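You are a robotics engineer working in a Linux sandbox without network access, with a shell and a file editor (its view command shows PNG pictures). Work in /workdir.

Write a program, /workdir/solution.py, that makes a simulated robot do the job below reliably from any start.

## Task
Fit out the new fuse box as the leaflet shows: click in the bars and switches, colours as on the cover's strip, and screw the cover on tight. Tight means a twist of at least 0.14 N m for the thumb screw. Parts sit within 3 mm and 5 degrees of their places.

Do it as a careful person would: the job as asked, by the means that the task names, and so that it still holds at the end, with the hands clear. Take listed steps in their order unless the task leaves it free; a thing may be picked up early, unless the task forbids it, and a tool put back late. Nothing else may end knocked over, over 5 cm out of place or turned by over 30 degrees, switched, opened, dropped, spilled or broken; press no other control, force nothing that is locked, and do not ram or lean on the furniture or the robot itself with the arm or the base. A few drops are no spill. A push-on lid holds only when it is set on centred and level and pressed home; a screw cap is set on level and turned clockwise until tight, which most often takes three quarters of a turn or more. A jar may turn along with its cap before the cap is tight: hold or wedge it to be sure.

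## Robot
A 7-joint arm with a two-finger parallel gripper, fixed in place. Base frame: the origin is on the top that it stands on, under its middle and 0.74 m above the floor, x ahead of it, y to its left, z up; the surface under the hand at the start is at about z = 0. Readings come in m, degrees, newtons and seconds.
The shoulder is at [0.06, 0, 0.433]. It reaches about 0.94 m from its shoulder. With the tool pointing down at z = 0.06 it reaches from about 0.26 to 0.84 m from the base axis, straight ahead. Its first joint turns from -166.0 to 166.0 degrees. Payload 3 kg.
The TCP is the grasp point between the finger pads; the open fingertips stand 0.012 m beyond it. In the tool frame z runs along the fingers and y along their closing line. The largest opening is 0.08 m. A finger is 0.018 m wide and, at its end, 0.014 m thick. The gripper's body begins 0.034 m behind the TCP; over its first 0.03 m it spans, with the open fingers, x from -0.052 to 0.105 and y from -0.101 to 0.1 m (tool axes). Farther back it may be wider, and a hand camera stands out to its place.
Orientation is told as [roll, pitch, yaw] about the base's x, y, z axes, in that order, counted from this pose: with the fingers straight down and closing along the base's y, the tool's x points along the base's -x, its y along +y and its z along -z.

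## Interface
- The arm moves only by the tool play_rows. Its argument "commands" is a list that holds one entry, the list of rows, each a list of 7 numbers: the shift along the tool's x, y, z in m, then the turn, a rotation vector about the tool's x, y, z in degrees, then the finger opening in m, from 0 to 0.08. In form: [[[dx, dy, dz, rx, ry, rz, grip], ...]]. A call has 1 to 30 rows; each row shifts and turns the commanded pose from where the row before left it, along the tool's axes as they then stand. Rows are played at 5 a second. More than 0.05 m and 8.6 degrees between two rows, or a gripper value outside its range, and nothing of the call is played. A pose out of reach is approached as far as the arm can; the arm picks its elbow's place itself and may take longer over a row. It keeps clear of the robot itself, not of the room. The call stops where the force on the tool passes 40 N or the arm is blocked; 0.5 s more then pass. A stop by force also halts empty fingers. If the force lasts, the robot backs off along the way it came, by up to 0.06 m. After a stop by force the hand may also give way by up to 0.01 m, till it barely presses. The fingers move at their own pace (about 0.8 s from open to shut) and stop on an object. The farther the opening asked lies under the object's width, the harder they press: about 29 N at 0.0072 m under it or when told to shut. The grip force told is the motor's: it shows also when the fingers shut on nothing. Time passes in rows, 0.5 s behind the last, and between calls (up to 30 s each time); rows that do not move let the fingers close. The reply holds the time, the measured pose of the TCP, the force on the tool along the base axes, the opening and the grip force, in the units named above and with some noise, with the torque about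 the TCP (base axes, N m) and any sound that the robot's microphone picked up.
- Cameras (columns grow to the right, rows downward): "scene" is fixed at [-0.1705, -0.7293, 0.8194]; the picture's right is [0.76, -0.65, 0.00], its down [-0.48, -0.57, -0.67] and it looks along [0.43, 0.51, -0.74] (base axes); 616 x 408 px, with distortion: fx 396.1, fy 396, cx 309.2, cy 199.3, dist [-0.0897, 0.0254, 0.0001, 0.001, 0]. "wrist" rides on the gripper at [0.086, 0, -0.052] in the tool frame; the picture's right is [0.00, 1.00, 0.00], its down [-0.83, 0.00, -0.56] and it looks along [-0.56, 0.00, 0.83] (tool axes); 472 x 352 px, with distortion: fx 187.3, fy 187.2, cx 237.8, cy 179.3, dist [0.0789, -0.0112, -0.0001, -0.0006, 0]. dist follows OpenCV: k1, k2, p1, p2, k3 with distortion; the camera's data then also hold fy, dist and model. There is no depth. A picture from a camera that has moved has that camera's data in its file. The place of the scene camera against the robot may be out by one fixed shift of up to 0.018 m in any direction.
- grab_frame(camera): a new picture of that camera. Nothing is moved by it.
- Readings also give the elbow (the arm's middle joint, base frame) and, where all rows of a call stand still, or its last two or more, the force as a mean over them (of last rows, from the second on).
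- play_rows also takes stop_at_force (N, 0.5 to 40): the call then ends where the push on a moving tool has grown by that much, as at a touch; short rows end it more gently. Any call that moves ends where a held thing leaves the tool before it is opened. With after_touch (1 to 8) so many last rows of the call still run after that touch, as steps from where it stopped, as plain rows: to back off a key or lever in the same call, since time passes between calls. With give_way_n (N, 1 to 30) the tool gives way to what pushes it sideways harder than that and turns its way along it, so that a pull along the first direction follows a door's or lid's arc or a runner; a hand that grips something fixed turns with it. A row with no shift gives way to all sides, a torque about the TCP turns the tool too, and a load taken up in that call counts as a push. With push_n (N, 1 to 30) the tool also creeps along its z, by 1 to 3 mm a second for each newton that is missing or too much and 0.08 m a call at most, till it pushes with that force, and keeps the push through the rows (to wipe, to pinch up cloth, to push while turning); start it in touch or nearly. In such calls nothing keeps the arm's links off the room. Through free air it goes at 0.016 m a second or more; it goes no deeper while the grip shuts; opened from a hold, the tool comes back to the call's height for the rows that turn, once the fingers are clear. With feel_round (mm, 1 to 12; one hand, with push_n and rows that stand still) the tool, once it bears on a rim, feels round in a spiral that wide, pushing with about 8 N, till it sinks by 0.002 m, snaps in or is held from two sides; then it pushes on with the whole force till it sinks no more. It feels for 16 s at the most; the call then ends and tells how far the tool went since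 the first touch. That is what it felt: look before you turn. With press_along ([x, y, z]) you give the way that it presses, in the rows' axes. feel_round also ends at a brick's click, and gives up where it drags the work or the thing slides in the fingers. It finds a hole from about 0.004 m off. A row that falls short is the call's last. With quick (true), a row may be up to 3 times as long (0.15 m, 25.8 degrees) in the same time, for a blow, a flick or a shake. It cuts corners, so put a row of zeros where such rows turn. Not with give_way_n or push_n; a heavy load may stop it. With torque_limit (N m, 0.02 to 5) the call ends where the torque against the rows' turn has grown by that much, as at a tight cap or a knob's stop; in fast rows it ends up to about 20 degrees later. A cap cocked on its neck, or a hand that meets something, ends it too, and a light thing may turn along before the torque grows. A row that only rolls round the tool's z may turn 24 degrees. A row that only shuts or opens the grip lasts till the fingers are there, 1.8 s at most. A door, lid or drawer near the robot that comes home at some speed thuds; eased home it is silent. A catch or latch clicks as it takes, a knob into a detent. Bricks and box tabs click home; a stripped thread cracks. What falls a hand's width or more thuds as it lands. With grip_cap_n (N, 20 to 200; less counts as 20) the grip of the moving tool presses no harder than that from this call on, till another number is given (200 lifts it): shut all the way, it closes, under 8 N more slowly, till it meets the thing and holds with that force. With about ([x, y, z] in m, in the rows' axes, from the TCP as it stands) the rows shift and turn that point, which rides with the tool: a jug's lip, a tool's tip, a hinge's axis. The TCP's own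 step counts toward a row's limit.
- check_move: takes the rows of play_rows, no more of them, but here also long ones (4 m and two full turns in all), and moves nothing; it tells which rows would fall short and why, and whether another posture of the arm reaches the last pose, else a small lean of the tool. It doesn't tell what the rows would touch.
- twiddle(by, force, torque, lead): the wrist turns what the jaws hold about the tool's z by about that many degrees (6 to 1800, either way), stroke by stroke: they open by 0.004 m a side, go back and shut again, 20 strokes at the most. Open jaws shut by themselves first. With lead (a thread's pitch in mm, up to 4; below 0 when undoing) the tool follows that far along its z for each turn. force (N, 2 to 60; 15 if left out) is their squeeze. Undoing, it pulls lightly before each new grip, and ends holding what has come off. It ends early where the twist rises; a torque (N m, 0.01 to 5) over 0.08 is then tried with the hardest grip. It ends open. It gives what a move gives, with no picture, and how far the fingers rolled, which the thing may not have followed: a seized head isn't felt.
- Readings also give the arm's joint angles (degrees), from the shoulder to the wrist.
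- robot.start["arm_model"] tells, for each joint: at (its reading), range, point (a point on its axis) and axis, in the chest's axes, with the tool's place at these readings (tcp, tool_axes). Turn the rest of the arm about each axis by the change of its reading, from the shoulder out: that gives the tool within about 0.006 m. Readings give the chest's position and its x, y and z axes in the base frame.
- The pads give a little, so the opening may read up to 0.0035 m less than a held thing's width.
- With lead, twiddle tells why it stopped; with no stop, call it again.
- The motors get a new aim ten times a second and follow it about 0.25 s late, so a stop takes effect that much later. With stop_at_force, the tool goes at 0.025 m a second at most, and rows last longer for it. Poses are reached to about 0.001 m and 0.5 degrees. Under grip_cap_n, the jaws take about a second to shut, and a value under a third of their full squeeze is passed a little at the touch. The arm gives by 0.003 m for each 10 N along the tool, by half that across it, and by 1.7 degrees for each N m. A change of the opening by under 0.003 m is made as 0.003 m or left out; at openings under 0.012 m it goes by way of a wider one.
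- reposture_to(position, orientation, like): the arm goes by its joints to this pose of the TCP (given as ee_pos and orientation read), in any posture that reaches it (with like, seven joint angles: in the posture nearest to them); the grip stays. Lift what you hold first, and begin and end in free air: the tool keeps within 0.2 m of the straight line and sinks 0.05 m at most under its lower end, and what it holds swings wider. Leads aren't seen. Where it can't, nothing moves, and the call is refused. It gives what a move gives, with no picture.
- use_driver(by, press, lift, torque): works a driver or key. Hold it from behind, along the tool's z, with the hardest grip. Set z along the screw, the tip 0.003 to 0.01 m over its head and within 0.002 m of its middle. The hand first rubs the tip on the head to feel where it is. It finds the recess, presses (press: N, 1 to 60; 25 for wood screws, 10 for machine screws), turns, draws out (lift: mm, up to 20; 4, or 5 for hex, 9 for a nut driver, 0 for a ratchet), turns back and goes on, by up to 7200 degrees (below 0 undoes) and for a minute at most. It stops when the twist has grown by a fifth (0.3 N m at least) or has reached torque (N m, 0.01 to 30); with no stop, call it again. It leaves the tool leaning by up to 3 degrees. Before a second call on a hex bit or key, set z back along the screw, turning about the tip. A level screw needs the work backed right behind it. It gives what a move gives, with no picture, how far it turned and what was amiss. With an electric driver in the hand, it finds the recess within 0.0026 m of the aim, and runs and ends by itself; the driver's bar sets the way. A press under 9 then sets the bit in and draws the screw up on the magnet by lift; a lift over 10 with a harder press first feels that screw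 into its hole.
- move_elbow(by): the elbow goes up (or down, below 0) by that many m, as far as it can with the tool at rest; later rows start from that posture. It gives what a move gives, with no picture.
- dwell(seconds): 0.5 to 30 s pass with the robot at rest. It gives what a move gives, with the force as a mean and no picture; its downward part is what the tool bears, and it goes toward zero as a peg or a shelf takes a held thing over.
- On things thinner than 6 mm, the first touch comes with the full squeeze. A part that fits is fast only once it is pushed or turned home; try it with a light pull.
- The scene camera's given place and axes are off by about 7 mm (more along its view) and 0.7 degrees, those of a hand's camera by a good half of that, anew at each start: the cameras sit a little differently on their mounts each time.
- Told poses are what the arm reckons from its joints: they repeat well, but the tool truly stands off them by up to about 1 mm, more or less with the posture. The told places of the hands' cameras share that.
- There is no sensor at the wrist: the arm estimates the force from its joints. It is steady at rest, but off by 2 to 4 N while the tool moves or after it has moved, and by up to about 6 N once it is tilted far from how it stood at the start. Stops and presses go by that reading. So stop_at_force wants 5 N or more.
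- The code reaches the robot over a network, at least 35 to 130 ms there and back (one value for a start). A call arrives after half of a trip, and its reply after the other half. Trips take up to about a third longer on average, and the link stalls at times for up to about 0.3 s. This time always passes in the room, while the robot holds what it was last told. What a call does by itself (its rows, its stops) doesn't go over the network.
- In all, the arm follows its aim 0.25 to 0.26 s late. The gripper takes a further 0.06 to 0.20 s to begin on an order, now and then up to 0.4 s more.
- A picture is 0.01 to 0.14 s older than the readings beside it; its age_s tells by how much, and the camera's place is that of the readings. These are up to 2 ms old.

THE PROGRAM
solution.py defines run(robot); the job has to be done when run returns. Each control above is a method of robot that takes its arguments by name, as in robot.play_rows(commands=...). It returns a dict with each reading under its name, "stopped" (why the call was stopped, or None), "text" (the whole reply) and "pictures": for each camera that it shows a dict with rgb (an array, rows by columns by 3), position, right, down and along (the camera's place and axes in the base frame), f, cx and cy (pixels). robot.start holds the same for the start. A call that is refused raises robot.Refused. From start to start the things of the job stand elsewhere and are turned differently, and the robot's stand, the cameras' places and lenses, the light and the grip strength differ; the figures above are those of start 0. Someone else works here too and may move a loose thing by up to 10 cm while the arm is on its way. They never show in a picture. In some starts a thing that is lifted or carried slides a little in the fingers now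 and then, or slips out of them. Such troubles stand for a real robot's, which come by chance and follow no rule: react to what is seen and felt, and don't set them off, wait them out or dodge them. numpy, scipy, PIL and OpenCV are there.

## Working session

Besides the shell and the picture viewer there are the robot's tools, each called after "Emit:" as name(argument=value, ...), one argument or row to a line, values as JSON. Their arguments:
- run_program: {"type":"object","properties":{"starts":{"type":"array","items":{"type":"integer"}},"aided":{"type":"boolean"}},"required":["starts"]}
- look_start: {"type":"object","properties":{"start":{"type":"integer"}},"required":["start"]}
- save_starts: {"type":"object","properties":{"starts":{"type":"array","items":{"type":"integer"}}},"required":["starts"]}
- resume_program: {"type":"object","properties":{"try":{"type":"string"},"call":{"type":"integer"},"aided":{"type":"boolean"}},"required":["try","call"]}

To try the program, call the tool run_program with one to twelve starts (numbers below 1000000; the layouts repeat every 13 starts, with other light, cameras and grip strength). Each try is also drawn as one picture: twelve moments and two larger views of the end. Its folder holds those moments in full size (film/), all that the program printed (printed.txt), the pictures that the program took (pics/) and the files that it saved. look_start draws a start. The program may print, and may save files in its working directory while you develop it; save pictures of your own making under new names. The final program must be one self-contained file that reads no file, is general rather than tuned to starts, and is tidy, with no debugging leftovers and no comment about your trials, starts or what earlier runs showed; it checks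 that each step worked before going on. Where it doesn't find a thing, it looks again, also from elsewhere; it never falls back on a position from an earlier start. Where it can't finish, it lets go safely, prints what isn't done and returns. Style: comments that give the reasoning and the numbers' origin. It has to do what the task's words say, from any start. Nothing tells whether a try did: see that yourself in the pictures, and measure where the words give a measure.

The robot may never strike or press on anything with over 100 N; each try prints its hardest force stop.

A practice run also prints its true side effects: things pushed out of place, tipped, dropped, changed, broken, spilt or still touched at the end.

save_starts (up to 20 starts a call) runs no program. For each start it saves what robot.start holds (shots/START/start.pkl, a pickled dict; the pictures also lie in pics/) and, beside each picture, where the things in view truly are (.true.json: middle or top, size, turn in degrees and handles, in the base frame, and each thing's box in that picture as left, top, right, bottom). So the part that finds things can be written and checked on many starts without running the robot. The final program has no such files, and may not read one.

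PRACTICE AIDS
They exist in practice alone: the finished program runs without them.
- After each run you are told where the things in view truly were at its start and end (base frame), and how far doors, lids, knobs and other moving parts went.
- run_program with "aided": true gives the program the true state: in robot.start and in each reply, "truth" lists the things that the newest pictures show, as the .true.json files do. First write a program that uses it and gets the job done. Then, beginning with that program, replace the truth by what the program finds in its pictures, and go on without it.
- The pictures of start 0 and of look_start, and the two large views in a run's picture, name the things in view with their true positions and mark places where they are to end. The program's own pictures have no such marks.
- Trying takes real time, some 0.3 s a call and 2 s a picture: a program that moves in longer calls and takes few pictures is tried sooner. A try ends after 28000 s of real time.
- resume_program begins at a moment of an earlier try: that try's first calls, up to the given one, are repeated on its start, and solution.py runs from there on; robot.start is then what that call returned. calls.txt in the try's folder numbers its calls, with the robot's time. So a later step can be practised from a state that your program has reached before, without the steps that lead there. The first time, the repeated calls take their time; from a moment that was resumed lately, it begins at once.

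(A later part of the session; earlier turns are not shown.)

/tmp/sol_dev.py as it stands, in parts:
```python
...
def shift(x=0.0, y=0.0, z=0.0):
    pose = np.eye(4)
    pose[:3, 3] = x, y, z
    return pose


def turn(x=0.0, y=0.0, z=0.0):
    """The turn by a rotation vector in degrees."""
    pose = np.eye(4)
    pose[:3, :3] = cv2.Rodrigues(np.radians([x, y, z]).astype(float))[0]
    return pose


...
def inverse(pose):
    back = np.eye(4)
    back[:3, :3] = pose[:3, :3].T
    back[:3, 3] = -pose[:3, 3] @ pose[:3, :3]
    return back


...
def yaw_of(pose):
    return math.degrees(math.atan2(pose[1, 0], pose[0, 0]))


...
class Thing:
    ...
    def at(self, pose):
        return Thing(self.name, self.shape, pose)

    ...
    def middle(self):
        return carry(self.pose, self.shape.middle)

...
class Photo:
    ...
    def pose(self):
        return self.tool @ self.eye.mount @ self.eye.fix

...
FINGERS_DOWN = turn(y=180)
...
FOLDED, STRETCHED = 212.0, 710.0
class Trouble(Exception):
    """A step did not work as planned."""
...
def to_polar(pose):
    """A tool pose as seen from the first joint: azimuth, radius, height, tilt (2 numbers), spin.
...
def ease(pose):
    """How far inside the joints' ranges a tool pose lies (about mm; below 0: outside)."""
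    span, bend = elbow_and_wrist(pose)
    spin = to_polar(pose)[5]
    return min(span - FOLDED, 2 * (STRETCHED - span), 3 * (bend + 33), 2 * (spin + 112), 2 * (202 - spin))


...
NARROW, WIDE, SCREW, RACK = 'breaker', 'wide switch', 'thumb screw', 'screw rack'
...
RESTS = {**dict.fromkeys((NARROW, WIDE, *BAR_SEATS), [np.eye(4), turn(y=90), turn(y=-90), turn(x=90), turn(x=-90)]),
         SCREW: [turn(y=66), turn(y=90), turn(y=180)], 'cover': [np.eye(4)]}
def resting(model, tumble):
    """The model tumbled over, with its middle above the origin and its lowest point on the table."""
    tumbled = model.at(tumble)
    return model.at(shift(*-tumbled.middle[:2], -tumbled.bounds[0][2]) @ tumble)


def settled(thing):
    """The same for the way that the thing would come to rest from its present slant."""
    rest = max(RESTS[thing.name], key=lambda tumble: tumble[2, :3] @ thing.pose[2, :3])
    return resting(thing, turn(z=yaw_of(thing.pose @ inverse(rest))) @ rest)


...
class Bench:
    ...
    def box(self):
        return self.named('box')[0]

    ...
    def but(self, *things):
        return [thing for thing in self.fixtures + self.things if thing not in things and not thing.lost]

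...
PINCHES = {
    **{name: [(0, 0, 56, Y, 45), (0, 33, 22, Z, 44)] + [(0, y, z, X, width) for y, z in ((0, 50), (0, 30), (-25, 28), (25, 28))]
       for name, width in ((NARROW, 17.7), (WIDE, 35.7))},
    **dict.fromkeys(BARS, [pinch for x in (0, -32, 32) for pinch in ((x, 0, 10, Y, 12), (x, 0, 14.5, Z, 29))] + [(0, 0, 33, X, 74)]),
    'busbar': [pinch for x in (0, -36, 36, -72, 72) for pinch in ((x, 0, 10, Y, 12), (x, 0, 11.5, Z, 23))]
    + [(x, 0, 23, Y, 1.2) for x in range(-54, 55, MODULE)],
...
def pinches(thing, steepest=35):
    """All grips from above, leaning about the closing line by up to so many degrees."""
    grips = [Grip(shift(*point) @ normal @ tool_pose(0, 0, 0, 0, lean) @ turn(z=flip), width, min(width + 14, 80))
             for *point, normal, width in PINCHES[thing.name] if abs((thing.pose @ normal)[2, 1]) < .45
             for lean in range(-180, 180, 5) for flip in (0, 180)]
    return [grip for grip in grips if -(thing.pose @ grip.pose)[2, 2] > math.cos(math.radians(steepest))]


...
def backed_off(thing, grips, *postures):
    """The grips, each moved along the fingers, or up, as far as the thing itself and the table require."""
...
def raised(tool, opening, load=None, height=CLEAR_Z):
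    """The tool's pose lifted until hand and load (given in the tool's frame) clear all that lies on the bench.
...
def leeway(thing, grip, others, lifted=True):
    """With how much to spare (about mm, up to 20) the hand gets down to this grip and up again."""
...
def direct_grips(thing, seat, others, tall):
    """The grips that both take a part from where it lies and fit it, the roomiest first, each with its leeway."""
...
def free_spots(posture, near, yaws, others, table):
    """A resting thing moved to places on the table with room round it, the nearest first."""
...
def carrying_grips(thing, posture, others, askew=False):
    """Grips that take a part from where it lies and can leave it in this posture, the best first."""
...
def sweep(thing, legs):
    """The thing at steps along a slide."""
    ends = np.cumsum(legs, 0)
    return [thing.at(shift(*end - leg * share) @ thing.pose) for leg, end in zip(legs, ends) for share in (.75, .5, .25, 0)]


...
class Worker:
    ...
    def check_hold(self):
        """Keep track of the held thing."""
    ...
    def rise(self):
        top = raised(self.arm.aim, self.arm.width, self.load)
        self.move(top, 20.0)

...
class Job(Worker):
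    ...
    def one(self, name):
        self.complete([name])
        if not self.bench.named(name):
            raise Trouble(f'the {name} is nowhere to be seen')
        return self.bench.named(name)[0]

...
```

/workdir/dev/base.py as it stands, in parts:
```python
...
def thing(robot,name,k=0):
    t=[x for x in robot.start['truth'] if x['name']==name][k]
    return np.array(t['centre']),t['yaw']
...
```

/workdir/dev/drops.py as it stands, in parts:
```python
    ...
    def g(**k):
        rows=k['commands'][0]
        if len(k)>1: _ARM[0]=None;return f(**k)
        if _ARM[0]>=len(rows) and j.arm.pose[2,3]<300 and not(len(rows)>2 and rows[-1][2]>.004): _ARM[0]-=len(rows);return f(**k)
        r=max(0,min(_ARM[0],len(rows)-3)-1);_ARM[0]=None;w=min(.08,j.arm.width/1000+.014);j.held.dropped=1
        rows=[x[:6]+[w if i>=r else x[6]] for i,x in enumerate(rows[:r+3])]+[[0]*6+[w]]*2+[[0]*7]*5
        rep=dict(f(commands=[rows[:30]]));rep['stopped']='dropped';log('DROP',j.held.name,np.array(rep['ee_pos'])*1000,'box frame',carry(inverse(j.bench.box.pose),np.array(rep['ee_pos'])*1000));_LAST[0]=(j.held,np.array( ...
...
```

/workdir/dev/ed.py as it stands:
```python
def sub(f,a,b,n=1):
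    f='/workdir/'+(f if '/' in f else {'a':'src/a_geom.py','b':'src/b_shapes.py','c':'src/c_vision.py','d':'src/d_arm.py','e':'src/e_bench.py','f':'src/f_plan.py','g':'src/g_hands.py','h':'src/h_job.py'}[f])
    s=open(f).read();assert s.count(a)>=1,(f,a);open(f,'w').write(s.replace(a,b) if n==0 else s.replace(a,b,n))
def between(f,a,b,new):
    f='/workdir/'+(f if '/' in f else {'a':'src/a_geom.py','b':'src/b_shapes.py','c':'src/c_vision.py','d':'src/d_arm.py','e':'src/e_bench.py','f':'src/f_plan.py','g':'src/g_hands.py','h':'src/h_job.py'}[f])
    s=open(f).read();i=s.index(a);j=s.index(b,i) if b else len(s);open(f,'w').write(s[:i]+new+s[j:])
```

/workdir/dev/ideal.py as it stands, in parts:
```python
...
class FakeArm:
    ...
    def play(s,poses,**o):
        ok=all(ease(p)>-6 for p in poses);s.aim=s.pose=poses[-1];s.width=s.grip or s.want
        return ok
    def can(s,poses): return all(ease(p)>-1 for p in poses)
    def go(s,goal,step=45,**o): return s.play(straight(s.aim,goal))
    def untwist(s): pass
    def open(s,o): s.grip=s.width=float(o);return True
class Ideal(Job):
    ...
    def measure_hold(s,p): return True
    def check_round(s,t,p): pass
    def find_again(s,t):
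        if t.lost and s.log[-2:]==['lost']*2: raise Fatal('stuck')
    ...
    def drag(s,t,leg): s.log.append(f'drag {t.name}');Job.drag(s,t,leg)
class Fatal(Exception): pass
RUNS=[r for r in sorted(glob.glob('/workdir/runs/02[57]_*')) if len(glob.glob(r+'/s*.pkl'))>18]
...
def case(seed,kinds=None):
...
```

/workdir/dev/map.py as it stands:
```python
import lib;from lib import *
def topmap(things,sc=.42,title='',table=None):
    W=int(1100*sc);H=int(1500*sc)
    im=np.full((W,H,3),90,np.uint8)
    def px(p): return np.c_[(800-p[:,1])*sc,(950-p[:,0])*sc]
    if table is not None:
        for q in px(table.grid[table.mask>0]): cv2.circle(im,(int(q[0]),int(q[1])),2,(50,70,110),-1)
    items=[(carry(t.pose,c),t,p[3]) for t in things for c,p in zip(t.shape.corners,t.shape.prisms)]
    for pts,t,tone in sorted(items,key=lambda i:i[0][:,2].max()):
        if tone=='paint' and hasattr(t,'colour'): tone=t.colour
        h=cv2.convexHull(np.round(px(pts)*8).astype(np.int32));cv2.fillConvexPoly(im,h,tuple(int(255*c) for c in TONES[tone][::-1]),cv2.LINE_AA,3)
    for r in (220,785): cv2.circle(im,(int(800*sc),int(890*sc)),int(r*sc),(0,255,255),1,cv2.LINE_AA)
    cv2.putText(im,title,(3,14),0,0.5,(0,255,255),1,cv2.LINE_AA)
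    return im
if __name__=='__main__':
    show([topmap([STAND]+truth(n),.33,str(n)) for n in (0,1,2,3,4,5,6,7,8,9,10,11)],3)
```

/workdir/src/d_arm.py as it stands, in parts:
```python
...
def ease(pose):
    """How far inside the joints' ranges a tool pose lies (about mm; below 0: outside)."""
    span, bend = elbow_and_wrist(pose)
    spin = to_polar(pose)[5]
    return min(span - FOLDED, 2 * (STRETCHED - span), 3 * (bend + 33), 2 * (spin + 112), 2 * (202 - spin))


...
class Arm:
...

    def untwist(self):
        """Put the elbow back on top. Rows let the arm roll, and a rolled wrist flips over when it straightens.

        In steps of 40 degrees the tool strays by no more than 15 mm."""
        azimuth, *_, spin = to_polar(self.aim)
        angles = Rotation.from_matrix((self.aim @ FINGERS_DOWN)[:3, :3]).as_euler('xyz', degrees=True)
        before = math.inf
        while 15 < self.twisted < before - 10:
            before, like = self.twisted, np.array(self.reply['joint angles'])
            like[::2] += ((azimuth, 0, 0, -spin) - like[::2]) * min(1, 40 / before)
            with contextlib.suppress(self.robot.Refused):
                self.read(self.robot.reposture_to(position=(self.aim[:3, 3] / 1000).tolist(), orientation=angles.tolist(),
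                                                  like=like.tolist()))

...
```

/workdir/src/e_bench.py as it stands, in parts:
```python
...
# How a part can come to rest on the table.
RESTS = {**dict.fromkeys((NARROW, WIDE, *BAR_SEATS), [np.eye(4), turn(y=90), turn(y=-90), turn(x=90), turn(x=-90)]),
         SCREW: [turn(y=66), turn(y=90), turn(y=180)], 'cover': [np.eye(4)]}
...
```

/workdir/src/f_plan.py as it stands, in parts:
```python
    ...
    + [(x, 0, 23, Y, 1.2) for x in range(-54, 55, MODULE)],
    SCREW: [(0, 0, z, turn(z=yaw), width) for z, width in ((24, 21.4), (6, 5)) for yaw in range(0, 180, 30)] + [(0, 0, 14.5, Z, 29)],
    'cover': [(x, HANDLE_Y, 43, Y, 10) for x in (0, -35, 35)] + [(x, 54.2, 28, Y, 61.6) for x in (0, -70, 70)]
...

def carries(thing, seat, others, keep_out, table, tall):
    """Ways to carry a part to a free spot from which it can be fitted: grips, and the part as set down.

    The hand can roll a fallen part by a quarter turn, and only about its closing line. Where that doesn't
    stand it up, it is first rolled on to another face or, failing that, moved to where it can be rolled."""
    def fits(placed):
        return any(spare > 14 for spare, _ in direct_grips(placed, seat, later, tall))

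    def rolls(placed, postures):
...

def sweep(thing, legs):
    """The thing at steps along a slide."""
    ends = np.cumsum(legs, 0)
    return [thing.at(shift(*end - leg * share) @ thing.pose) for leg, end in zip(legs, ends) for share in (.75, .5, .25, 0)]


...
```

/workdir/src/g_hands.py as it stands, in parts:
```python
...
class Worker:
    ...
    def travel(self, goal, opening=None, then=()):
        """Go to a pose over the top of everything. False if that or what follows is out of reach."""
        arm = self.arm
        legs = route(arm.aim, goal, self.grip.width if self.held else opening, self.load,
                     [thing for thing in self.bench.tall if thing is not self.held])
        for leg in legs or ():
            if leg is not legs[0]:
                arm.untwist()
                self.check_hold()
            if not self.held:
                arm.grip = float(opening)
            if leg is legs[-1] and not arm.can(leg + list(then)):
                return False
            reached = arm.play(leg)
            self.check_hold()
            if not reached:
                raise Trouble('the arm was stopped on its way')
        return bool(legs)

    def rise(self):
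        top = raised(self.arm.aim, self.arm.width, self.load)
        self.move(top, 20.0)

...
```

View /workdir/v/a.png

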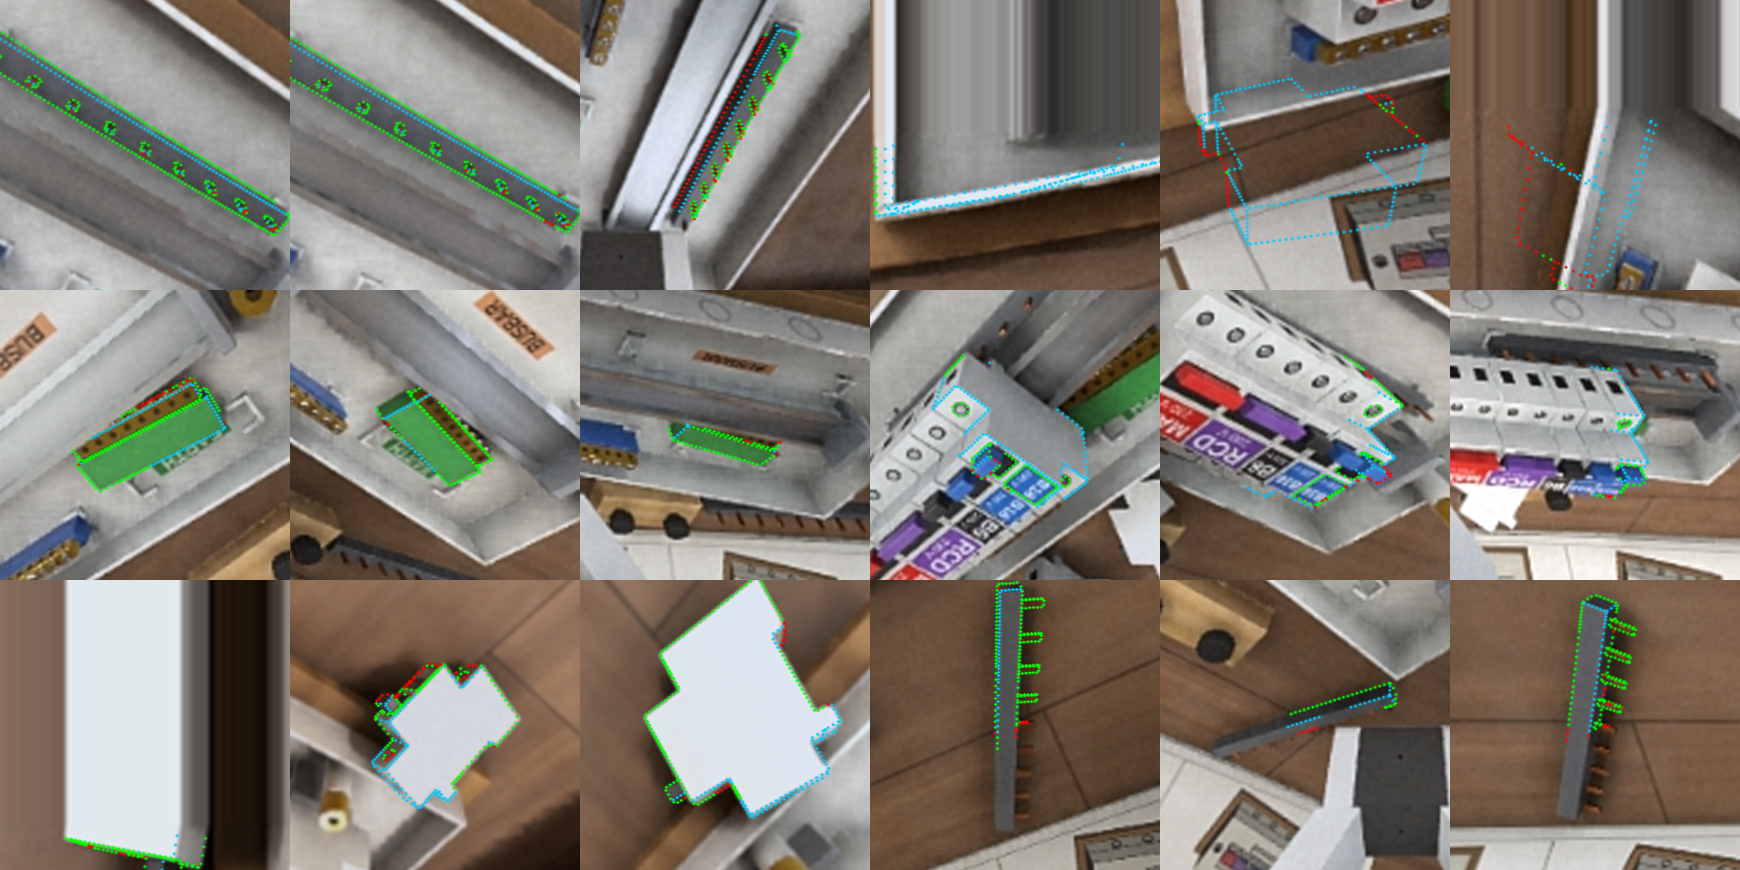

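```bash
cd /workdir; dev/lg 029_start44 260 | awk '$1>=215 && $1<=312' | grep -v "refresh\|hold \|push_n" | cut -c1-230 | head -60; echo ...; dev/lg 029_start44 260 | awk '$1>=3020 && $1<=3045' | grep -v "refresh" | cut -c1-230 | head -24; cat dev/kin.py | head -40
```

```text
 217 found neutral bar@[489.1 133.4 6 82.3 43.1 43.1]
 217 fit_bar neutral bar
 217 grasp neutral bar@[489.1 133.4 6 82.3 43.1 43.1] 
 217 NO REACH
 217 make_way neutral bar@[489.1 133.4 6 82.3 43.1 43.1] [317.6 -382.5 17.5 0 0 -97.5]
 217 set_aside neutral bar@[489.1 133.4 6 82.3 43.1 43.1] [317.6 -382.5 17.5 0 0 -97.5] []
 217 grasp neutral bar@[489.1 133.4 6 82.3 43.1 43.1] [[[-2.1 11.8 14.5 -10.7 122 -122 ],29,43],[[-1 12 14.5 -5.4 124.7 -124.7],29,43],[[-32 8 14.5 0 -127.3 127.3],29,43]] 
 220 untwist [5.9, 6.4, 11.9, 156.1, 25.0, 10.7, -62.0] -> [-2.4, 6.6, 19.5, 156.4, 21.0, 10.3, -58.8]
 225 > {'saf': 9} [499.9 124 17.4] F [-0.7, 0.9, 0.6] w 43.2 
 226 grip [-2.1 11.5 14.4 -89.6 -7.8 7.9] w 29.1 q [1.5, 45.7, 13.0, 138.0, 12.4, -10.2, -57.4]
 226 put_down neutral bar@[480.7 135.9 6 85.5 -33 -33 ]
 228 untwist [-6.1, 17.2, 21.4, 155.0, 15.0, 1.4, -56.0] -> [-6.0, 17.2, 21.3, 155.0, 14.9, 1.5, -55.9]
 230 untwist [66.8, 22.7, -37.9, 152.4, 32.2, 7.5, 41.5] -> [38.6, 16.9, -21.4, 153.1, -21.5, 6.5, 81.4]
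 231 untwist [38.6, 16.9, -21.4, 153.1, -21.5, 6.5, 81.4] -> [38.7, 16.9, -21.4, 153.1, -21.4, 6.5, 81.4]
 236 > {'saf': 9} [468.8 126.8 17.3] F [-3.8, -1.3, 5.7] w 29.1 STOP touch
 239 fit_bar neutral bar
 239 grasp neutral bar@[480.7 135.9 6 85.5 -33 -33 ] 
 239 NO REACH
 239 make_way neutral bar@[480.7 135.9 6 85.5 -33 -33 ] [317.6 -382.5 17.5 0 0 -97.5]
 239 set_aside neutral bar@[480.7 135.9 6 85.5 -33 -33 ] [317.6 -382.5 17.5 0 0 -97.5] []
 239 grasp neutral bar@[480.7 135.9 6 85.5 -33 -33 ] [[[0 11 14.5 83.7 39 39 ],29,43],[[-32 11 14.5 84.9 35.2 35.2],29,43],[[-32 11 14.5 83.7 39 39 ],29,43]] 
 241 untwist [39.9, 18.1, -21.8, 152.0, -17.4, 6.7, 78.9] -> [37.9, 18.0, -20.4, 151.7, -20.5, 6.9, 81.3]
 243 untwist [72.6, 28.0, -42.3, 145.3, -88.4, 30.4, -17.5] -> [42.4, 21.1, -12.9, 145.4, -94.2, 42.8, -18.2]
 248 > {'saf': 9} [470.6 125.7 16.6] F [-2.5, 1.0, 3.0] w 43.0 
 249 grip [-0.4 10.4 14.4 45.6 -97.6 -97.7] w 29.5 q [40.9, 46.0, -9.9, 131.7, -102.7, 42.4, -1.3]
 249 put_down neutral bar@[425.3 393.2 40 -123.4 8.1 123.4]
 251 untwist [41.1, 15.9, -11.9, 147.7, -92.9, 43.7, -21.6] -> [27.6, 15.6, 1.4, 147.7, -94.4, 47.0, -21.9]
 253 untwist [-18.2, 50.5, 48.6, 123.3, -139.6, -2.9, 70.5] -> [-20.4, 51.9, 49.4, 125.2, -131.6, -1.2, 60.2]
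 258 > {'saf': 9} [410.1 385.4 40.1] F [-1.0, 4.2, 6.4] w 29.5 
 261 fit_bar neutral bar
 261 grasp neutral bar@[425.3 393.2 40 -123.4 8.1 123.4] 
 261 NO REACH
 261 make_way neutral bar@[425.3 393.2 40 -123.4 8.1 123.4] [317.6 -382.5 17.5 0 0 -97.5]
 261 set_aside neutral bar@[425.3 393.2 40 -123.4 8.1 123.4] [317.6 -382.5 17.5 0 0 -97.5] []
 261 grasp neutral bar@[425.3 393.2 40 -123.4 8.1 123.4] [[[-41.2 0 17.7 163.1 0 76.1],12,26]] 
 263 untwist [-21.7, 54.3, 50.4, 125.3, -132.2, 0.5, 58.8] -> [-24.9, 57.0, 52.4, 127.2, -125.8, 3.3, 49.4]
 265 untwist [-23.2, 93.1, 79.8, 136.9, -133.9, 105.8, 118.5] -> [-23.1, 93.0, 79.7, 136.9, -134.1, 105.8, 118.4]
 270 > {'saf': 9} [411 396.4 85.9] F [-1.8, 0.4, 1.6] w 26.6 
 270 SHORT [408.9 396.8 81.2 9.4 139.7 -3.4] [411 396.4 85.9 8.6 140 -3.5] [-21.9, 98.6, 70.2, 131.5, -144.1, 101.6, 118.8] clock: 485.5 ee_pos: [0.411, 0.3964, 0.0859] orientation: [-0.4, -39.8, -6.9] ft_force: [-1.8, 0.4, 1.6] f
 271 TROUBLE the fingers do not get round the neutral bar
 272 find_again neutral bar@[426.5 394.5 40 -123.3 8.3 123.3]
 274 untwist [-23.1, 88.2, 83.0, 137.2, -128.1, 104.5, 118.6] -> [-23.1, 88.1, 83.0, 137.1, -128.1, 104.6, 118.6]
 276 untwist [-33.4, 81.5, 84.0, 131.5, -87.5, 79.6, 48.9] -> [-23.2, 43.3, 68.2, 133.6, -61.1, 46.5, 40.9]
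 277 untwist [-23.2, 43.3, 68.2, 133.6, -61.1, 46.5, 40.9] -> [4.8, 21.0, 40.5, 137.2, -27.7, 29.5, 19.6]
 278 untwist [4.8, 21.0, 40.5, 137.2, -27.7, 29.5, 19.6] -> [51.7, 15.5, -3.0, 138.3, 2.1, 26.3, -1.5]
 281 found neutral bar@[425.5 393.3 40 -123.6 7.8 123.6]
 281 fit_bar neutral bar
 281 grasp neutral bar@[425.5 393.3 40 -123.6 7.8 123.6] 
 281 NO REACH
 281 make_way neutral bar@[425.5 393.3 40 -123.6 7.8 123.6] [317.6 -382.5 17.5 0 0 -97.5]
 281 set_aside neutral bar@[425.5 393.3 40 -123.6 7.8 123.6] [317.6 -382.5 17.5 0 0 -97.5] []
 281 grasp neutral bar@[425.5 393.3 40 -123.6 7.8 123.6] [[[-8 0 14.5 69.3 69.3 69.3],29,43],[[-8 0.7 14.5 71.6 65.6 65.6],29,43],[[-8 0 10 127.3 0 127.3],12,26]] 
 288 > {'saf': 9} [411.7 395.4 47.2] F [-2.1, 0.5, 0.3] w 42.8 
 289 grip [-7.4 0 13.9 69 -69 -69.1] w 30.0 q [49.3, 42.5, -0.8, 124.6, 0.8, 12.9, -34.6]
 289 put_down neutral bar@[425.1 391.5 40 -119.4 15.4 119.4]
 294 > {'saf': 9} [412.3 394.6 47.3] F [-1.0, 0.6, 2.6] w 30.0 STOP touch
 297 fit_bar neutral bar
 297 grasp neutral bar@[425.1 391.5 40 -119.4 15.4 119.4] 
 297 NO REACH
 297 make_way neutral bar@[425.1 391.5 40 -119.4 15.4 119.4] [317.6 -382.5 17.5 0 0 -97.5]
...
3029 TRUTH [('thumb screw', [0.433, -0.275, 0.031], -133.0, 82, [0.018, 0.045]), ('thumb screw', [0.451, -0.321, 0.023], -32.0, 10, [0.007, 0.04])]
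3029 === step 18 clock 4659.3 cpu 749
3030 tighten -133.00
3036 SHORT [282 -183.4 127 100 149.7 0.1] [283.9 -184.1 126 156.9 85.4 0.4] [-84.8, 18.1, 25.7, 161.9, -87.6, 7.5, -209.9] clock: 4675.3 ee_pos: [0.2839, -0.1841, 0.126] orientation: [1.3, -0.4, -122.9] ft_force: [-1.5, 0.1, -0.8]
3038 tight False [-85.1, 17.8, 25.8, 161.9, -89.3, 7.1, -208.4]
3039 tighten -133.00
3040 SHORT [384.4 -266.8 148.3 -156.2 -85 1.7] [285.4 -184.7 127.4 156.5 85.2 0.8] [-93.6, 19.5, 33.9, 161.8, -89.8, 10.2, -208.9] clock: 4678.3 ee_pos: [0.2854, -0.1847, 0.1274] orientation: [1.8, -0.4, -122.9] ft_force: [-2.1, 0
3040 TROUBLE the arm was stopped on its way
3041 tighten -133.00
3042 SHORT [384.9 -266.2 147.7 -158 -86 0.4] [294.9 -191.2 129 155.9 84.9 0.5] [-103.0, 22.7, 43.6, 160.6, -90.0, 15.1, -209.5] clock: 4680.5 ee_pos: [0.2949, -0.1912, 0.129] orientation: [2.3, -0.9, -122.9] ft_force: [-1.0, 0.7, 
3042 TROUBLE the arm was stopped on its way
3043 tighten -133.00
3044 SHORT [385.8 -265.1 148.3 155.9 84.9 0.5] [300.7 -194.4 129 155.6 84.7 0.8] [-102.5, 23.2, 43.5, 159.8, -90.2, 15.2, -209.1] clock: 4682.5 ee_pos: [0.3007, -0.1944, 0.129] orientation: [2.8, -0.9, -122.9] ft_force: [-0.4, 0.1
3044 TROUBLE the arm was stopped on its way
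3045 tighten -133.00
from lib import *
from scipy.optimize import least_squares
M=pickle.load(open('/workdir/shots/0/start.pkl','rb'))['arm_model']
AX=np.array(M['axis']);PT=np.array(M['point'])*1000;AT=np.array(M['at']);RG=np.array(M['range'])
T0=np.eye(4);T0[:3,:3]=np.array(M['tool_axes']).T;T0[:3,3]=np.array(M['tcp'])*1000
def fk(q):
    T=shift(z=433)
    for a,p,d in zip(AX,PT,np.array(q)-AT): T=T@shift(*p)@turn(*unit(a)*d)@shift(*-p)
    return T@T0
def ik(T,like,w=1e-3,bounds=True):
    like=np.array(like,float)
    f=lambda q:np.r_[twist(inverse(T)@fk(q))*(1,1,1,5,5,5),w*(q-like)*10]
    r=least_squares(f,np.clip(like,RG[:,0]+.1,RG[:,1]-.1),bounds=tuple(RG.T) if bounds else (-np.inf,np.inf));return r.x,np.linalg.norm(r.fun[:6])
def jac(q):
    T=fk(q);return np.array([twist(inverse(T)@fk(q+np.eye(7)[k]*.01))/.01 for k in range(7)]).T
def track(q,poses):
    q=np.array(q,float)
    for P in poses:
        for _ in range(6):
            J=jac(q);W=np.array((1,1,1,5,5,5.))[:,None];e=twist(inverse(fk(q))@P)
            d=np.linalg.solve((J*W).T@(J*W)+np.eye(7)*1e-2,(J*W).T@(e*W[:,0]));q=np.clip(q+d,*RG.T)
    return q
def canon(T):
    p=to_polar(T);return ik(T,[p[0],10,0,145,0,10,-p[5]])
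```

```bash
cd /workdir; export OMP_NUM_THREADS=1; cat > dev/e_.py <<'E'
from ed import *
sub('d','''    spin = to_polar(pose)[5]
    return min(span - FOLDED, 2 * (STRETCHED - span), 3 * (bend + 33), 2 * (spin + 112), 2 * (202 - spin))''',
'''    *_, sideways, _, spin = to_polar(pose)
    # A sideways tilt rolls the forearm, the more the straighter the wrist is, and that uses up the last joint's range.
    return min(span - FOLDED, 2 * (STRETCHED - span), 3 * (bend + 33), 2 * (spin + 112), 2 * (202 - spin),
               5 * (28 + .7 * max(bend, 0) - abs(sideways)))''')
sub('d','''    def untwist(self):''','''    def untwist(self, tolerated=15):''')
sub('d','''        before = math.inf
        while 15 < self.twisted < before - 10:''','''        before = math.inf if self.twisted > tolerated else 0
        while 15 < self.twisted < before - 10:''')
between('g','        for leg in legs or ():','    def rise(','''        for leg in legs or ():
            if not self.held:
                arm.grip = float(opening)
            if leg is legs[-1] and not arm.can(leg + list(then)):
                return False
            reached = arm.play(leg)
            self.check_hold()
            if not reached:
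                self.rise()
            # At the goal there may be little room, so only a wrist that has flipped is put right there.
            arm.untwist(50 if leg is legs[-1] else 15)
            self.check_hold()
            if not reached:
                raise Trouble('the arm was stopped on its way')
        return bool(legs)

''')
sub('dev/ideal.py','def untwist(s): pass','def untwist(s,*a): pass')
sub('dev/ideal.py','    def check_round(s,t,p): pass\n','    def check_round(s,t,p): pass\n')
sub('dev/ideal.py','class Fatal','Bench.refresh=lambda *a:True\nclass Fatal')
E
(cd dev; python e_.py); (timeout 560 python dev/ideal.py 0 40 screw > /tmp/i1.txt 2>&1 &  timeout 560 python dev/ideal.py 100 60 bar busbar wide narrow > /tmp/i2.txt 2>&1; wait); cut -c1-200 /tmp/i1.txt /tmp/i2.txt
```

```text
2 46 thumb screw [ 479.   12.   11.  103.   39. -103.] cpu 20 FAIL stuck lost lost
8 44 thumb screw [ 449. -353.   11.  105.   37. -105.] cpu 21 FAIL stuck lost lost
16 40 thumb screw [491.  18.   2.   9.  66. -14.] cpu 15 FAIL stuck lost lost
17 44 thumb screw [ 405. -356.    2.    2.   66.   -3.] cpu 13 FAIL stuck lost lost
20 47 thumb screw [484.  80.  29. -41. 175.   0.] cpu 86 FAIL stuck lost lost
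23 26 thumb screw [ 406. -257.    2.   58.   47.  -89.] cpu 9 FAIL stuck lost lost
24 34 thumb screw [493. -17.  11.  71.  68. -71.] cpu 29 FAIL stuck lost lost
31 40 thumb screw [509. -38.  29. -95. 153.   0.] cpu 72 FAIL stuck lost lost
32 47 thumb screw [484. 139.  11.  69.  69. -69.] cpu 22 FAIL stuck lost lost
33 47 thumb screw [ 476. -162.    2.  -70.   37.  107.] cpu 8 FAIL stuck lost lost
34 26 thumb screw [490.  41.  29. -96. 152.   0.] cpu 83 FAIL stuck lost lost
100 44 breaker [ 443. -427.    9.  -85.  -57.  -85.] cpu 20 ok brea>[ 369. -611.    0.   -0.   -0. -128.] brea>[  49. -335.    9.   91.  -52.   91.] brea>[  41. -330.   41.   90.   -6.   -6.] brea>[  
116 33 earth bar [479. 315.   6. -57. -86.  86.] cpu 352 FAIL it did not come out right eart>[480. 312.   6. -65. -75.  75.] eart>[478. 345.   6. -56. -87.  87.] eart>[480. 342.   6. -64. -77.  77.] e
117 28 breaker [ 333. -160.    9.  -51.   79.   51.] cpu 7 ok brea>[ 397.   41.    0.   -0.   -0. -140.] brea>[ 481.  -39.    0.   -0.   -0. -110.] brea>[368. -65.   9.  58.  76. -58.] brea>[377. -98.
```

```bash
cd /workdir; cat /tmp/i2.txt | cut -c1-420; cat dev/t41.py; cat dev/map.py | head -30
```

```text
100 44 breaker [ 443. -427.    9.  -85.  -57.  -85.] cpu 20 ok brea>[ 369. -611.    0.   -0.   -0. -128.] brea>[  49. -335.    9.   91.  -52.   91.] brea>[  41. -330.   41.   90.   -6.   -6.] brea>[  36. -365.    0.   -0.   -0. -1
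116 33 earth bar [479. 315.   6. -57. -86.  86.] cpu 352 FAIL it did not come out right eart>[480. 312.   6. -65. -75.  75.] eart>[478. 345.   6. -56. -87.  87.] eart>[480. 342.   6. -64. -77.  77.] eart>[478. 346.   6. -55. -88. 
117 28 breaker [ 333. -160.    9.  -51.   79.   51.] cpu 7 ok brea>[ 397.   41.    0.   -0.   -0. -140.] brea>[ 481.  -39.    0.   -0.   -0. -110.] brea>[368. -65.   9.  58.  76. -58.] brea>[377. -98.   0.   0.   0. 160.]
from ideal import *
ims=[]
for a in sys.argv[1:]:
    seed,*k=a.split(',');run,b,tb,t,seat=case(int(seed),k or None)
    im=topmap([STAND]+b.things,1.2,'',None);c=((800-t.middle[1])*1.2,(950-t.middle[0])*1.2)
    im=cv2.getRectSubPix(im,(400,330),(float(c[0]),float(c[1])));cv2.circle(im,(200,165),45,(0,0,255),1);cv2.putText(im,a,(3,14),0,.5,(0,255,255));ims.append(im)
show(ims,4)
import lib;from lib import *
def topmap(things,sc=.42,title='',table=None):
    W=int(1100*sc);H=int(1500*sc)
    im=np.full((W,H,3),90,np.uint8)
    def px(p): return np.c_[(800-p[:,1])*sc,(950-p[:,0])*sc]
    if table is not None:
        for q in px(table.grid[table.mask>0]): cv2.circle(im,(int(q[0]),int(q[1])),2,(50,70,110),-1)
    items=[(carry(t.pose,c),t,p[3]) for t in things for c,p in zip(t.shape.corners,t.shape.prisms)]
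    for pts,t,tone in sorted(items,key=lambda i:i[0][:,2].max()):
        if tone=='paint' and hasattr(t,'colour'): tone=t.colour
        h=cv2.convexHull(np.round(px(pts)*8).astype(np.int32));cv2.fillConvexPoly(im,h,tuple(int(255*c) for c in TONES[tone][::-1]),cv2.LINE_AA,3)
    for r in (220,785): cv2.circle(im,(int(800*sc),int(890*sc)),int(r*sc),(0,255,255),1,cv2.LINE_AA)
    cv2.putText(im,title,(3,14),0,0.5,(0,255,255),1,cv2.LINE_AA)
    return im
if __name__=='__main__':
    show([topmap([STAND]+truth(n),.33,str(n)) for n in (0,1,2,3,4,5,6,7,8,9,10,11)],3)
```

```bash
cd /workdir; export OMP_NUM_THREADS=1; cat > dev/t47.py <<'E'
from ideal import *
run,b,tb,t,seat=case(116,['bar','busbar','wide','narrow']);seat=b.box.pose@seat
oth=b.but(t);print(to_polar(shift(*t.middle)@FINGERS_DOWN)[:2],t.pose[:3,:3])
for tum in RESTS[t.name]:
    post=resting(t,tum);G=carrying_grips(t,post,oth)
    print(tum[2,:3].round(),len(G),[(to_polar(t.pose@g.pose)[3:].round(),round(ease(t.pose@g.pose)),g.width) for g in G[:4]])
    n=0;k=0
    for placed in itertools.islice(free_spots(post,t.middle,yaw_of(seat)+np.array((0,30,-30,60,-60,90,180,135,-135,-90)),oth,tb),300 if G else 0):
        ok=[g for g in G[:12] if leeway(placed,g,oth)>5];k+=1
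        if ok:
            n+=1
            if n<4: print('    ',placed.middle.round(),to_polar(placed.pose@ok[0].pose)[3:].round(),[round(s) for s,_ in direct_grips(placed,seat,oth,b.tall)][:2])
    print('   spots',n,k)
E
timeout 500 python dev/t47.py; cd dev; python t41.py 2,screw 8,screw 16,screw 17,screw 20,screw 23,screw 24,screw 31,screw 32,screw 33,screw 34,screw 116,bar,busbar,wide,narrow
```

```text
[ 37.36 509.86] [[-0.39 -0.   -0.92]
 [ 0.92 -0.   -0.39]
 [ 0.   -1.    0.  ]]
[0. 0. 1.] 0 []
   spots 0 0
[-1.  0.  0.] 0 []
   spots 0 0
[1. 0. 0.] 0 []
   spots 0 0
[0. 1. 0.] 0 []
   spots 0 0
[ 0. -1.  0.] 22 [(array([  0.,   0., 165.]), 74, 74), (array([  0.,  -0., -15.]), 116, 74), (array([  1.,   5., 165.]), 74, 74), (array([  1.,   5., -15.]), 140, 74)]
     [465. 309.   6.] [ -0.  -0. -21.] []
     [465. 309.   6.] [-0. -0.  8.] []
     [465. 309.   6.] [ -0.  -0. -50.] []
   spots 283 300
```

View /workdir/v/a.png

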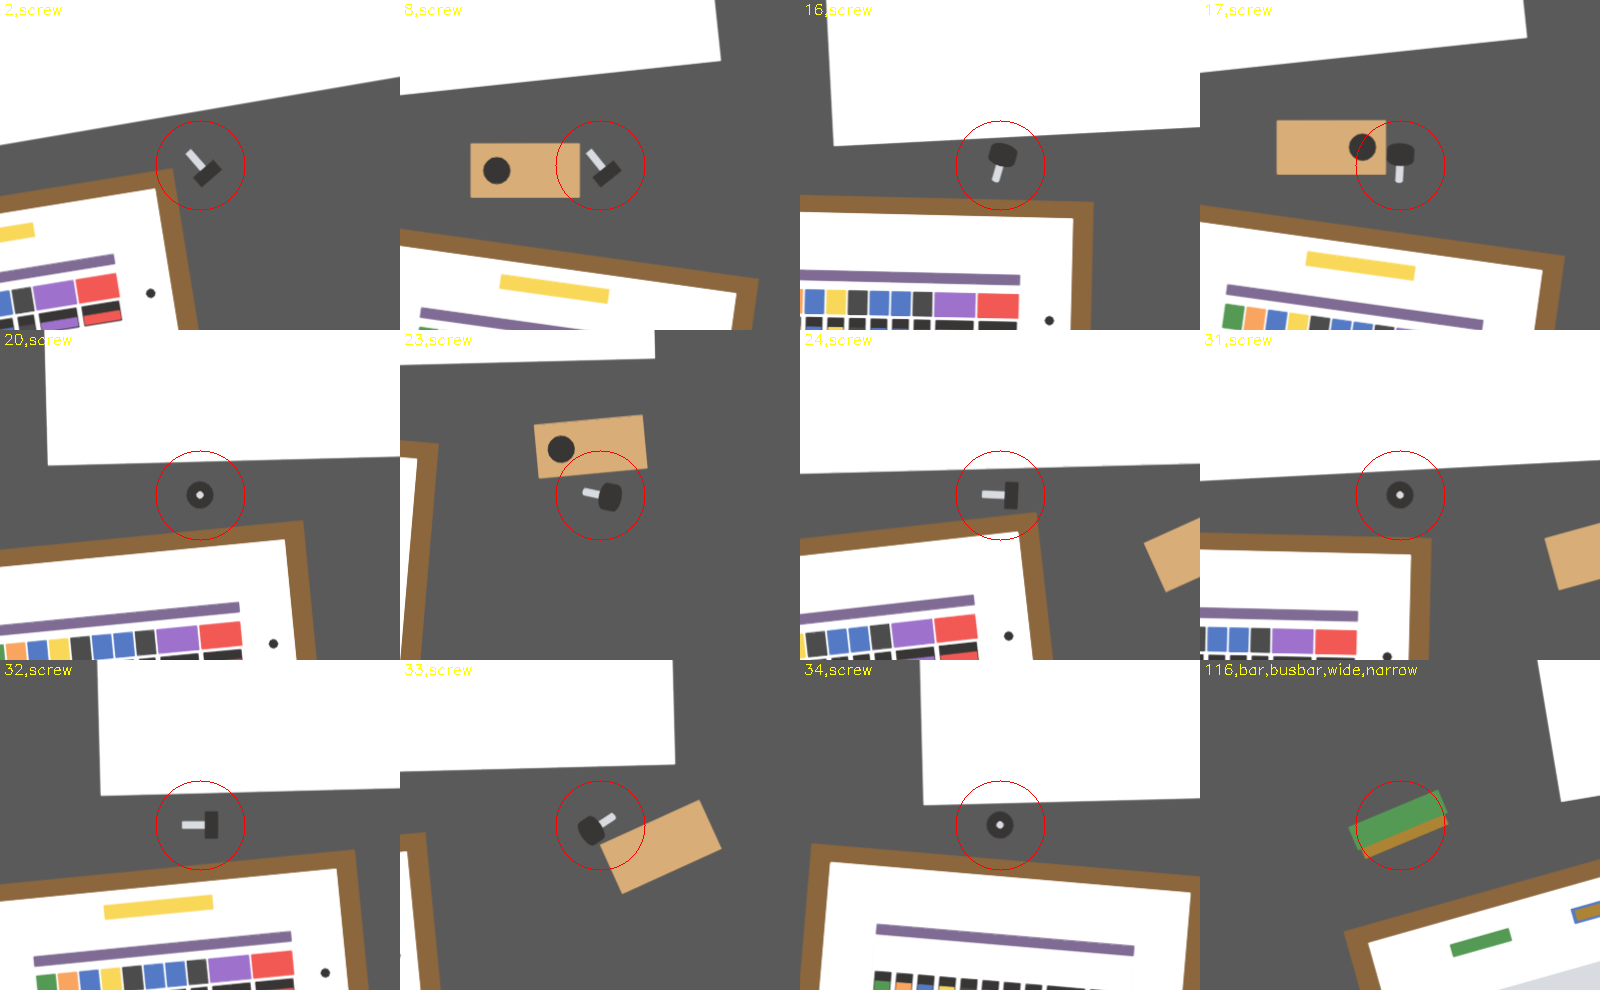

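```bash
cd /workdir; export OMP_NUM_THREADS=1; cat > dev/e_.py <<'E'
from ed import *
sub('e',"[np.eye(4), turn(y=90), turn(y=-90), turn(x=90), turn(x=-90)]),","[np.eye(4), turn(y=90), turn(y=-90), turn(x=90), turn(x=-90), turn(y=180)]),")
between('f','def carries(','def sweep(','''def rollable(a, b):
    """Whether the hand can roll a part from one posture to the other: by a quarter turn, about its closing line."""
    return a.pose[2, :3] @ b.pose[2, :3] > -.3 and any(
        max(abs((one.pose @ normal)[2, 1]) for one in (a, b)) < .45 for *_, normal, _ in PINCHES[a.name])


def carries(thing, seat, others, keep_out, table, tall):
    """Ways to carry a part to a free spot from which it can be fitted: grips, and the part as set down.

    Where one roll doesn't stand a fallen part up, it is first rolled on to another face. Where the hand can't
    lean as it has to for that, the part is first moved to where it can."""
    def fits(placed):
        return any(spare > 14 for spare, _ in direct_grips(placed, seat, later, tall))

    def rolls(postures):
        return lambda placed: any(ease(placed.pose @ grip.pose) > 60 for posture in postures for grip in carrying_grips(placed, posture, others))

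    later, now, goals = others + list(keep_out), settled(thing), [thing.at(np.eye(4))]
    yaws = (0, 30, -30, 60, -60, 90, *(180, 150, -150, 120, -120, -90) * bool(thing.pose[2, 2] < .9))
    rests = [resting(thing, tumble) for tumble in RESTS[thing.name]]
    if thing.name == SCREW:
        # From its head the hand can't roll a screw on to its side, but past the point where it topples.
        goals = rests[:2]
        steps = [resting(thing, turn(y=115))] * bool(now.pose[2, 2] < -.9)
    else:
        steps = [rest for rest in rests if rollable(now, rest) and rollable(rest, *goals) and not rollable(now, *goals)]
    aims = [(goal, fits) for goal in goals] + [(step, suits) for suits in (rolls(goals), bool) for step in steps]
    if steps or now.pose[2, 2] < .9 and thing.name != SCREW:
        aims.append((now, rolls(steps or goals)))
    for askew, (posture, suits) in itertools.product((False, True), aims):
        grips = carrying_grips(thing, posture, others, askew)[:12]
        spots = free_spots(posture, thing.middle, yaw_of(seat) + np.array(yaws), later, table)
        ways = (([grip for grip in grips if leeway(placed, grip._replace(skew=np.eye(4)), others) > 5], placed)
                for placed in itertools.islice(spots, 1500 if grips else 0))
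        # A few ways, not next in line, in case the arm refuses the first.
        yield from itertools.islice((way for way in itertools.islice((way for way in ways if way[0]), 200) if suits(way[1])), 0, 15, 7)


''')
sub('f',"for z, width in ((24, 21.4), (6, 5)) for yaw","for z, width in ((24, 21.4), (6, 5), (-3, 5)) for yaw")
E
(cd dev; python e_.py); (timeout 570 python dev/ideal.py 0 40 screw > /tmp/i1.txt 2>&1 &  timeout 570 python dev/ideal.py 110 60 bar busbar wide narrow > /tmp/i2.txt 2>&1; wait); cut -c1-200 /tmp/i1.txt /tmp/i2.txt
```

```text
2 46 thumb screw [ 479.   12.   11.  103.   39. -103.] cpu 74 FAIL stuck lost lost
8 44 thumb screw [ 449. -353.   11.  105.   37. -105.] cpu 28 FAIL stuck lost lost
16 40 thumb screw [491.  18.   2.   9.  66. -14.] cpu 17 FAIL stuck lost lost
17 44 thumb screw [ 405. -356.    2.    2.   66.   -3.] cpu 14 FAIL stuck lost lost
23 26 thumb screw [ 406. -257.    2.   58.   47.  -89.] cpu 11 FAIL stuck lost lost
24 34 thumb screw [493. -17.  11.  71.  68. -71.] cpu 39 FAIL stuck lost lost
32 47 thumb screw [484. 139.  11.  69.  69. -69.] cpu 37 FAIL stuck lost lost
33 47 thumb screw [ 476. -162.    2.  -70.   37.  107.] cpu 11 FAIL stuck lost lost
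34 26 thumb screw [490.  41.  29. -96. 152.   0.] cpu 157 FAIL stuck lost lost
failed 9 of 40
113 33 earth bar [461. 298.  40. -13.  89.  13.] cpu 223 FAIL stuck lost lost
117 28 breaker [ 333. -160.    9.  -51.   79.   51.] cpu 6 ok brea>[ 397.   41.    0.   -0.   -0. -140.] brea>[ 481.  -39.    0.   -0.   -0. -110.] brea>[368. -65.   9.  58.  76. -58.] brea>[377. -98.
127 36 earth bar [451. 357.  29.  69. 166.  -0.] cpu 217 FAIL stuck eart>[445. 370.  40.  88. -55.  88.] lost lost
```

```bash
cd /workdir; export OMP_NUM_THREADS=1; cat > dev/t47.py <<'E'
from ideal import *
run,b,tb,t,seat=case(113,['bar','busbar','wide','narrow']);seat=b.box.pose@seat
oth=b.but(t);print(to_polar(shift(*t.middle)@FINGERS_DOWN)[:2],t.pose[:3,:3])
goal=t.at(np.eye(4));now=settled(t)
print(len(carrying_grips(t,goal,oth)),len(carrying_grips(t,now,oth)))
for placed in itertools.islice(free_spots(now,t.middle,yaw_of(seat)+np.arange(0,360,30),oth,tb),12):
    gs=[g for g in pinches(placed,52) if (goal.pose@g.pose)[2,2]<-.6]
    B=list(backed_off(placed,gs,goal));G=carrying_grips(placed,goal,oth)
    print(placed.middle.round(),len(gs),len(B),len(G),[(to_polar(placed.pose@g.pose)[3:].round(),round(ease(placed.pose@g.pose)),round(ease(raised(placed.pose@g.pose,26,placed.at(inverse(g.pose))))),round(leeway(placed,g,oth))) for g in B[:3]])
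E
timeout 500 python dev/t47.py
```

```text
[ 36.08 513.28] [[ 0.   -0.28  0.96]
 [ 0.    0.96  0.28]
 [-1.    0.    0.  ]]
0 92
[475. 302.  40.] 18 5 0 [(array([40., -3., 86.]), 19, 45, -34), (array([45., -3., 86.]), 6, 28, -56), (array([40., -3., 86.]), 25, 55, -18)]
[475. 302.  40.] 18 5 0 [(array([ 36.,  18., 116.]), 126, 153, -158), (array([ 40.,  20., 116.]), 122, 146, -185), (array([ 36.,  18., 116.]), 132, 162, -158)]
[475. 302.  40.] 18 5 0 [(array([ 22.,  33., 146.]), 112, 112, -253), (array([ 25.,  37., 146.]), 112, 112, -289), (array([ 22.,  33., 146.]), 112, 112, -253)]
[475. 302.  40.] 18 5 0 [(array([  3.,  40., 176.]), 52, 52, -256), (array([  3.,  45., 176.]), 52, 52, -291), (array([  3.,  40., 176.]), 52, 52, -256)]
[475. 302.  40.] 18 5 0 [(array([-17.,  36., 206.]), -8, -8, -23), (array([-20.,  41., 206.]), -8, -8, -23), (array([-17.,  36., 206.]), -8, -8, -23)]
[475. 302.  40.] 18 5 0 [(array([ -33.,   23., -124.]), -25, -25, -74), (array([ -37.,   25., -124.]), -25, -25, -74), (array([ -33.,   23., -124.]), -25, -25, -74)]
[475. 302.  40.] 18 5 5 [(array([-40.,   3., -94.]), 35, 35, 19), (array([-45.,   4., -94.]), 33, 35, 14), (array([-40.,   3., -94.]), 35, 35, 20)]
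[475. 302.  40.] 18 5 0 [(array([-36., -17., -64.]), -36, -11, -36), (array([-41., -19., -64.]), -53, -32, -97), (array([-36., -17., -64.]), -31, -1, -31)]
[475. 302.  40.] 18 5 2 [(array([-22., -33., -34.]), 11, 28, -23), (array([-25., -37., -34.]), 6, 13, -34), (array([-22., -33., -34.]), 14, 28, 14)]
[475. 302.  40.] 18 5 0 [(array([ -3., -40.,  -4.]), -55, -26, -79), (array([ -3., -45.,  -4.]), -76, -51, -152), (array([ -3., -40.,  -4.]), -49, -14, -49)]
[475. 302.  40.] 18 5 0 [(array([ 18., -36.,  26.]), -12, 10, -12), (array([ 20., -40.,  26.]), -20, -4, -20), (array([ 18., -36.,  26.]), -8, 21, -8)]
[475. 302.  40.] 18 5 0 [(array([ 33., -22.,  56.]), -26, -26, -78), (array([ 37., -25.,  56.]), -47, -47, -142), (array([ 33., -22.,  56.]), -26, -16, -47)]
```

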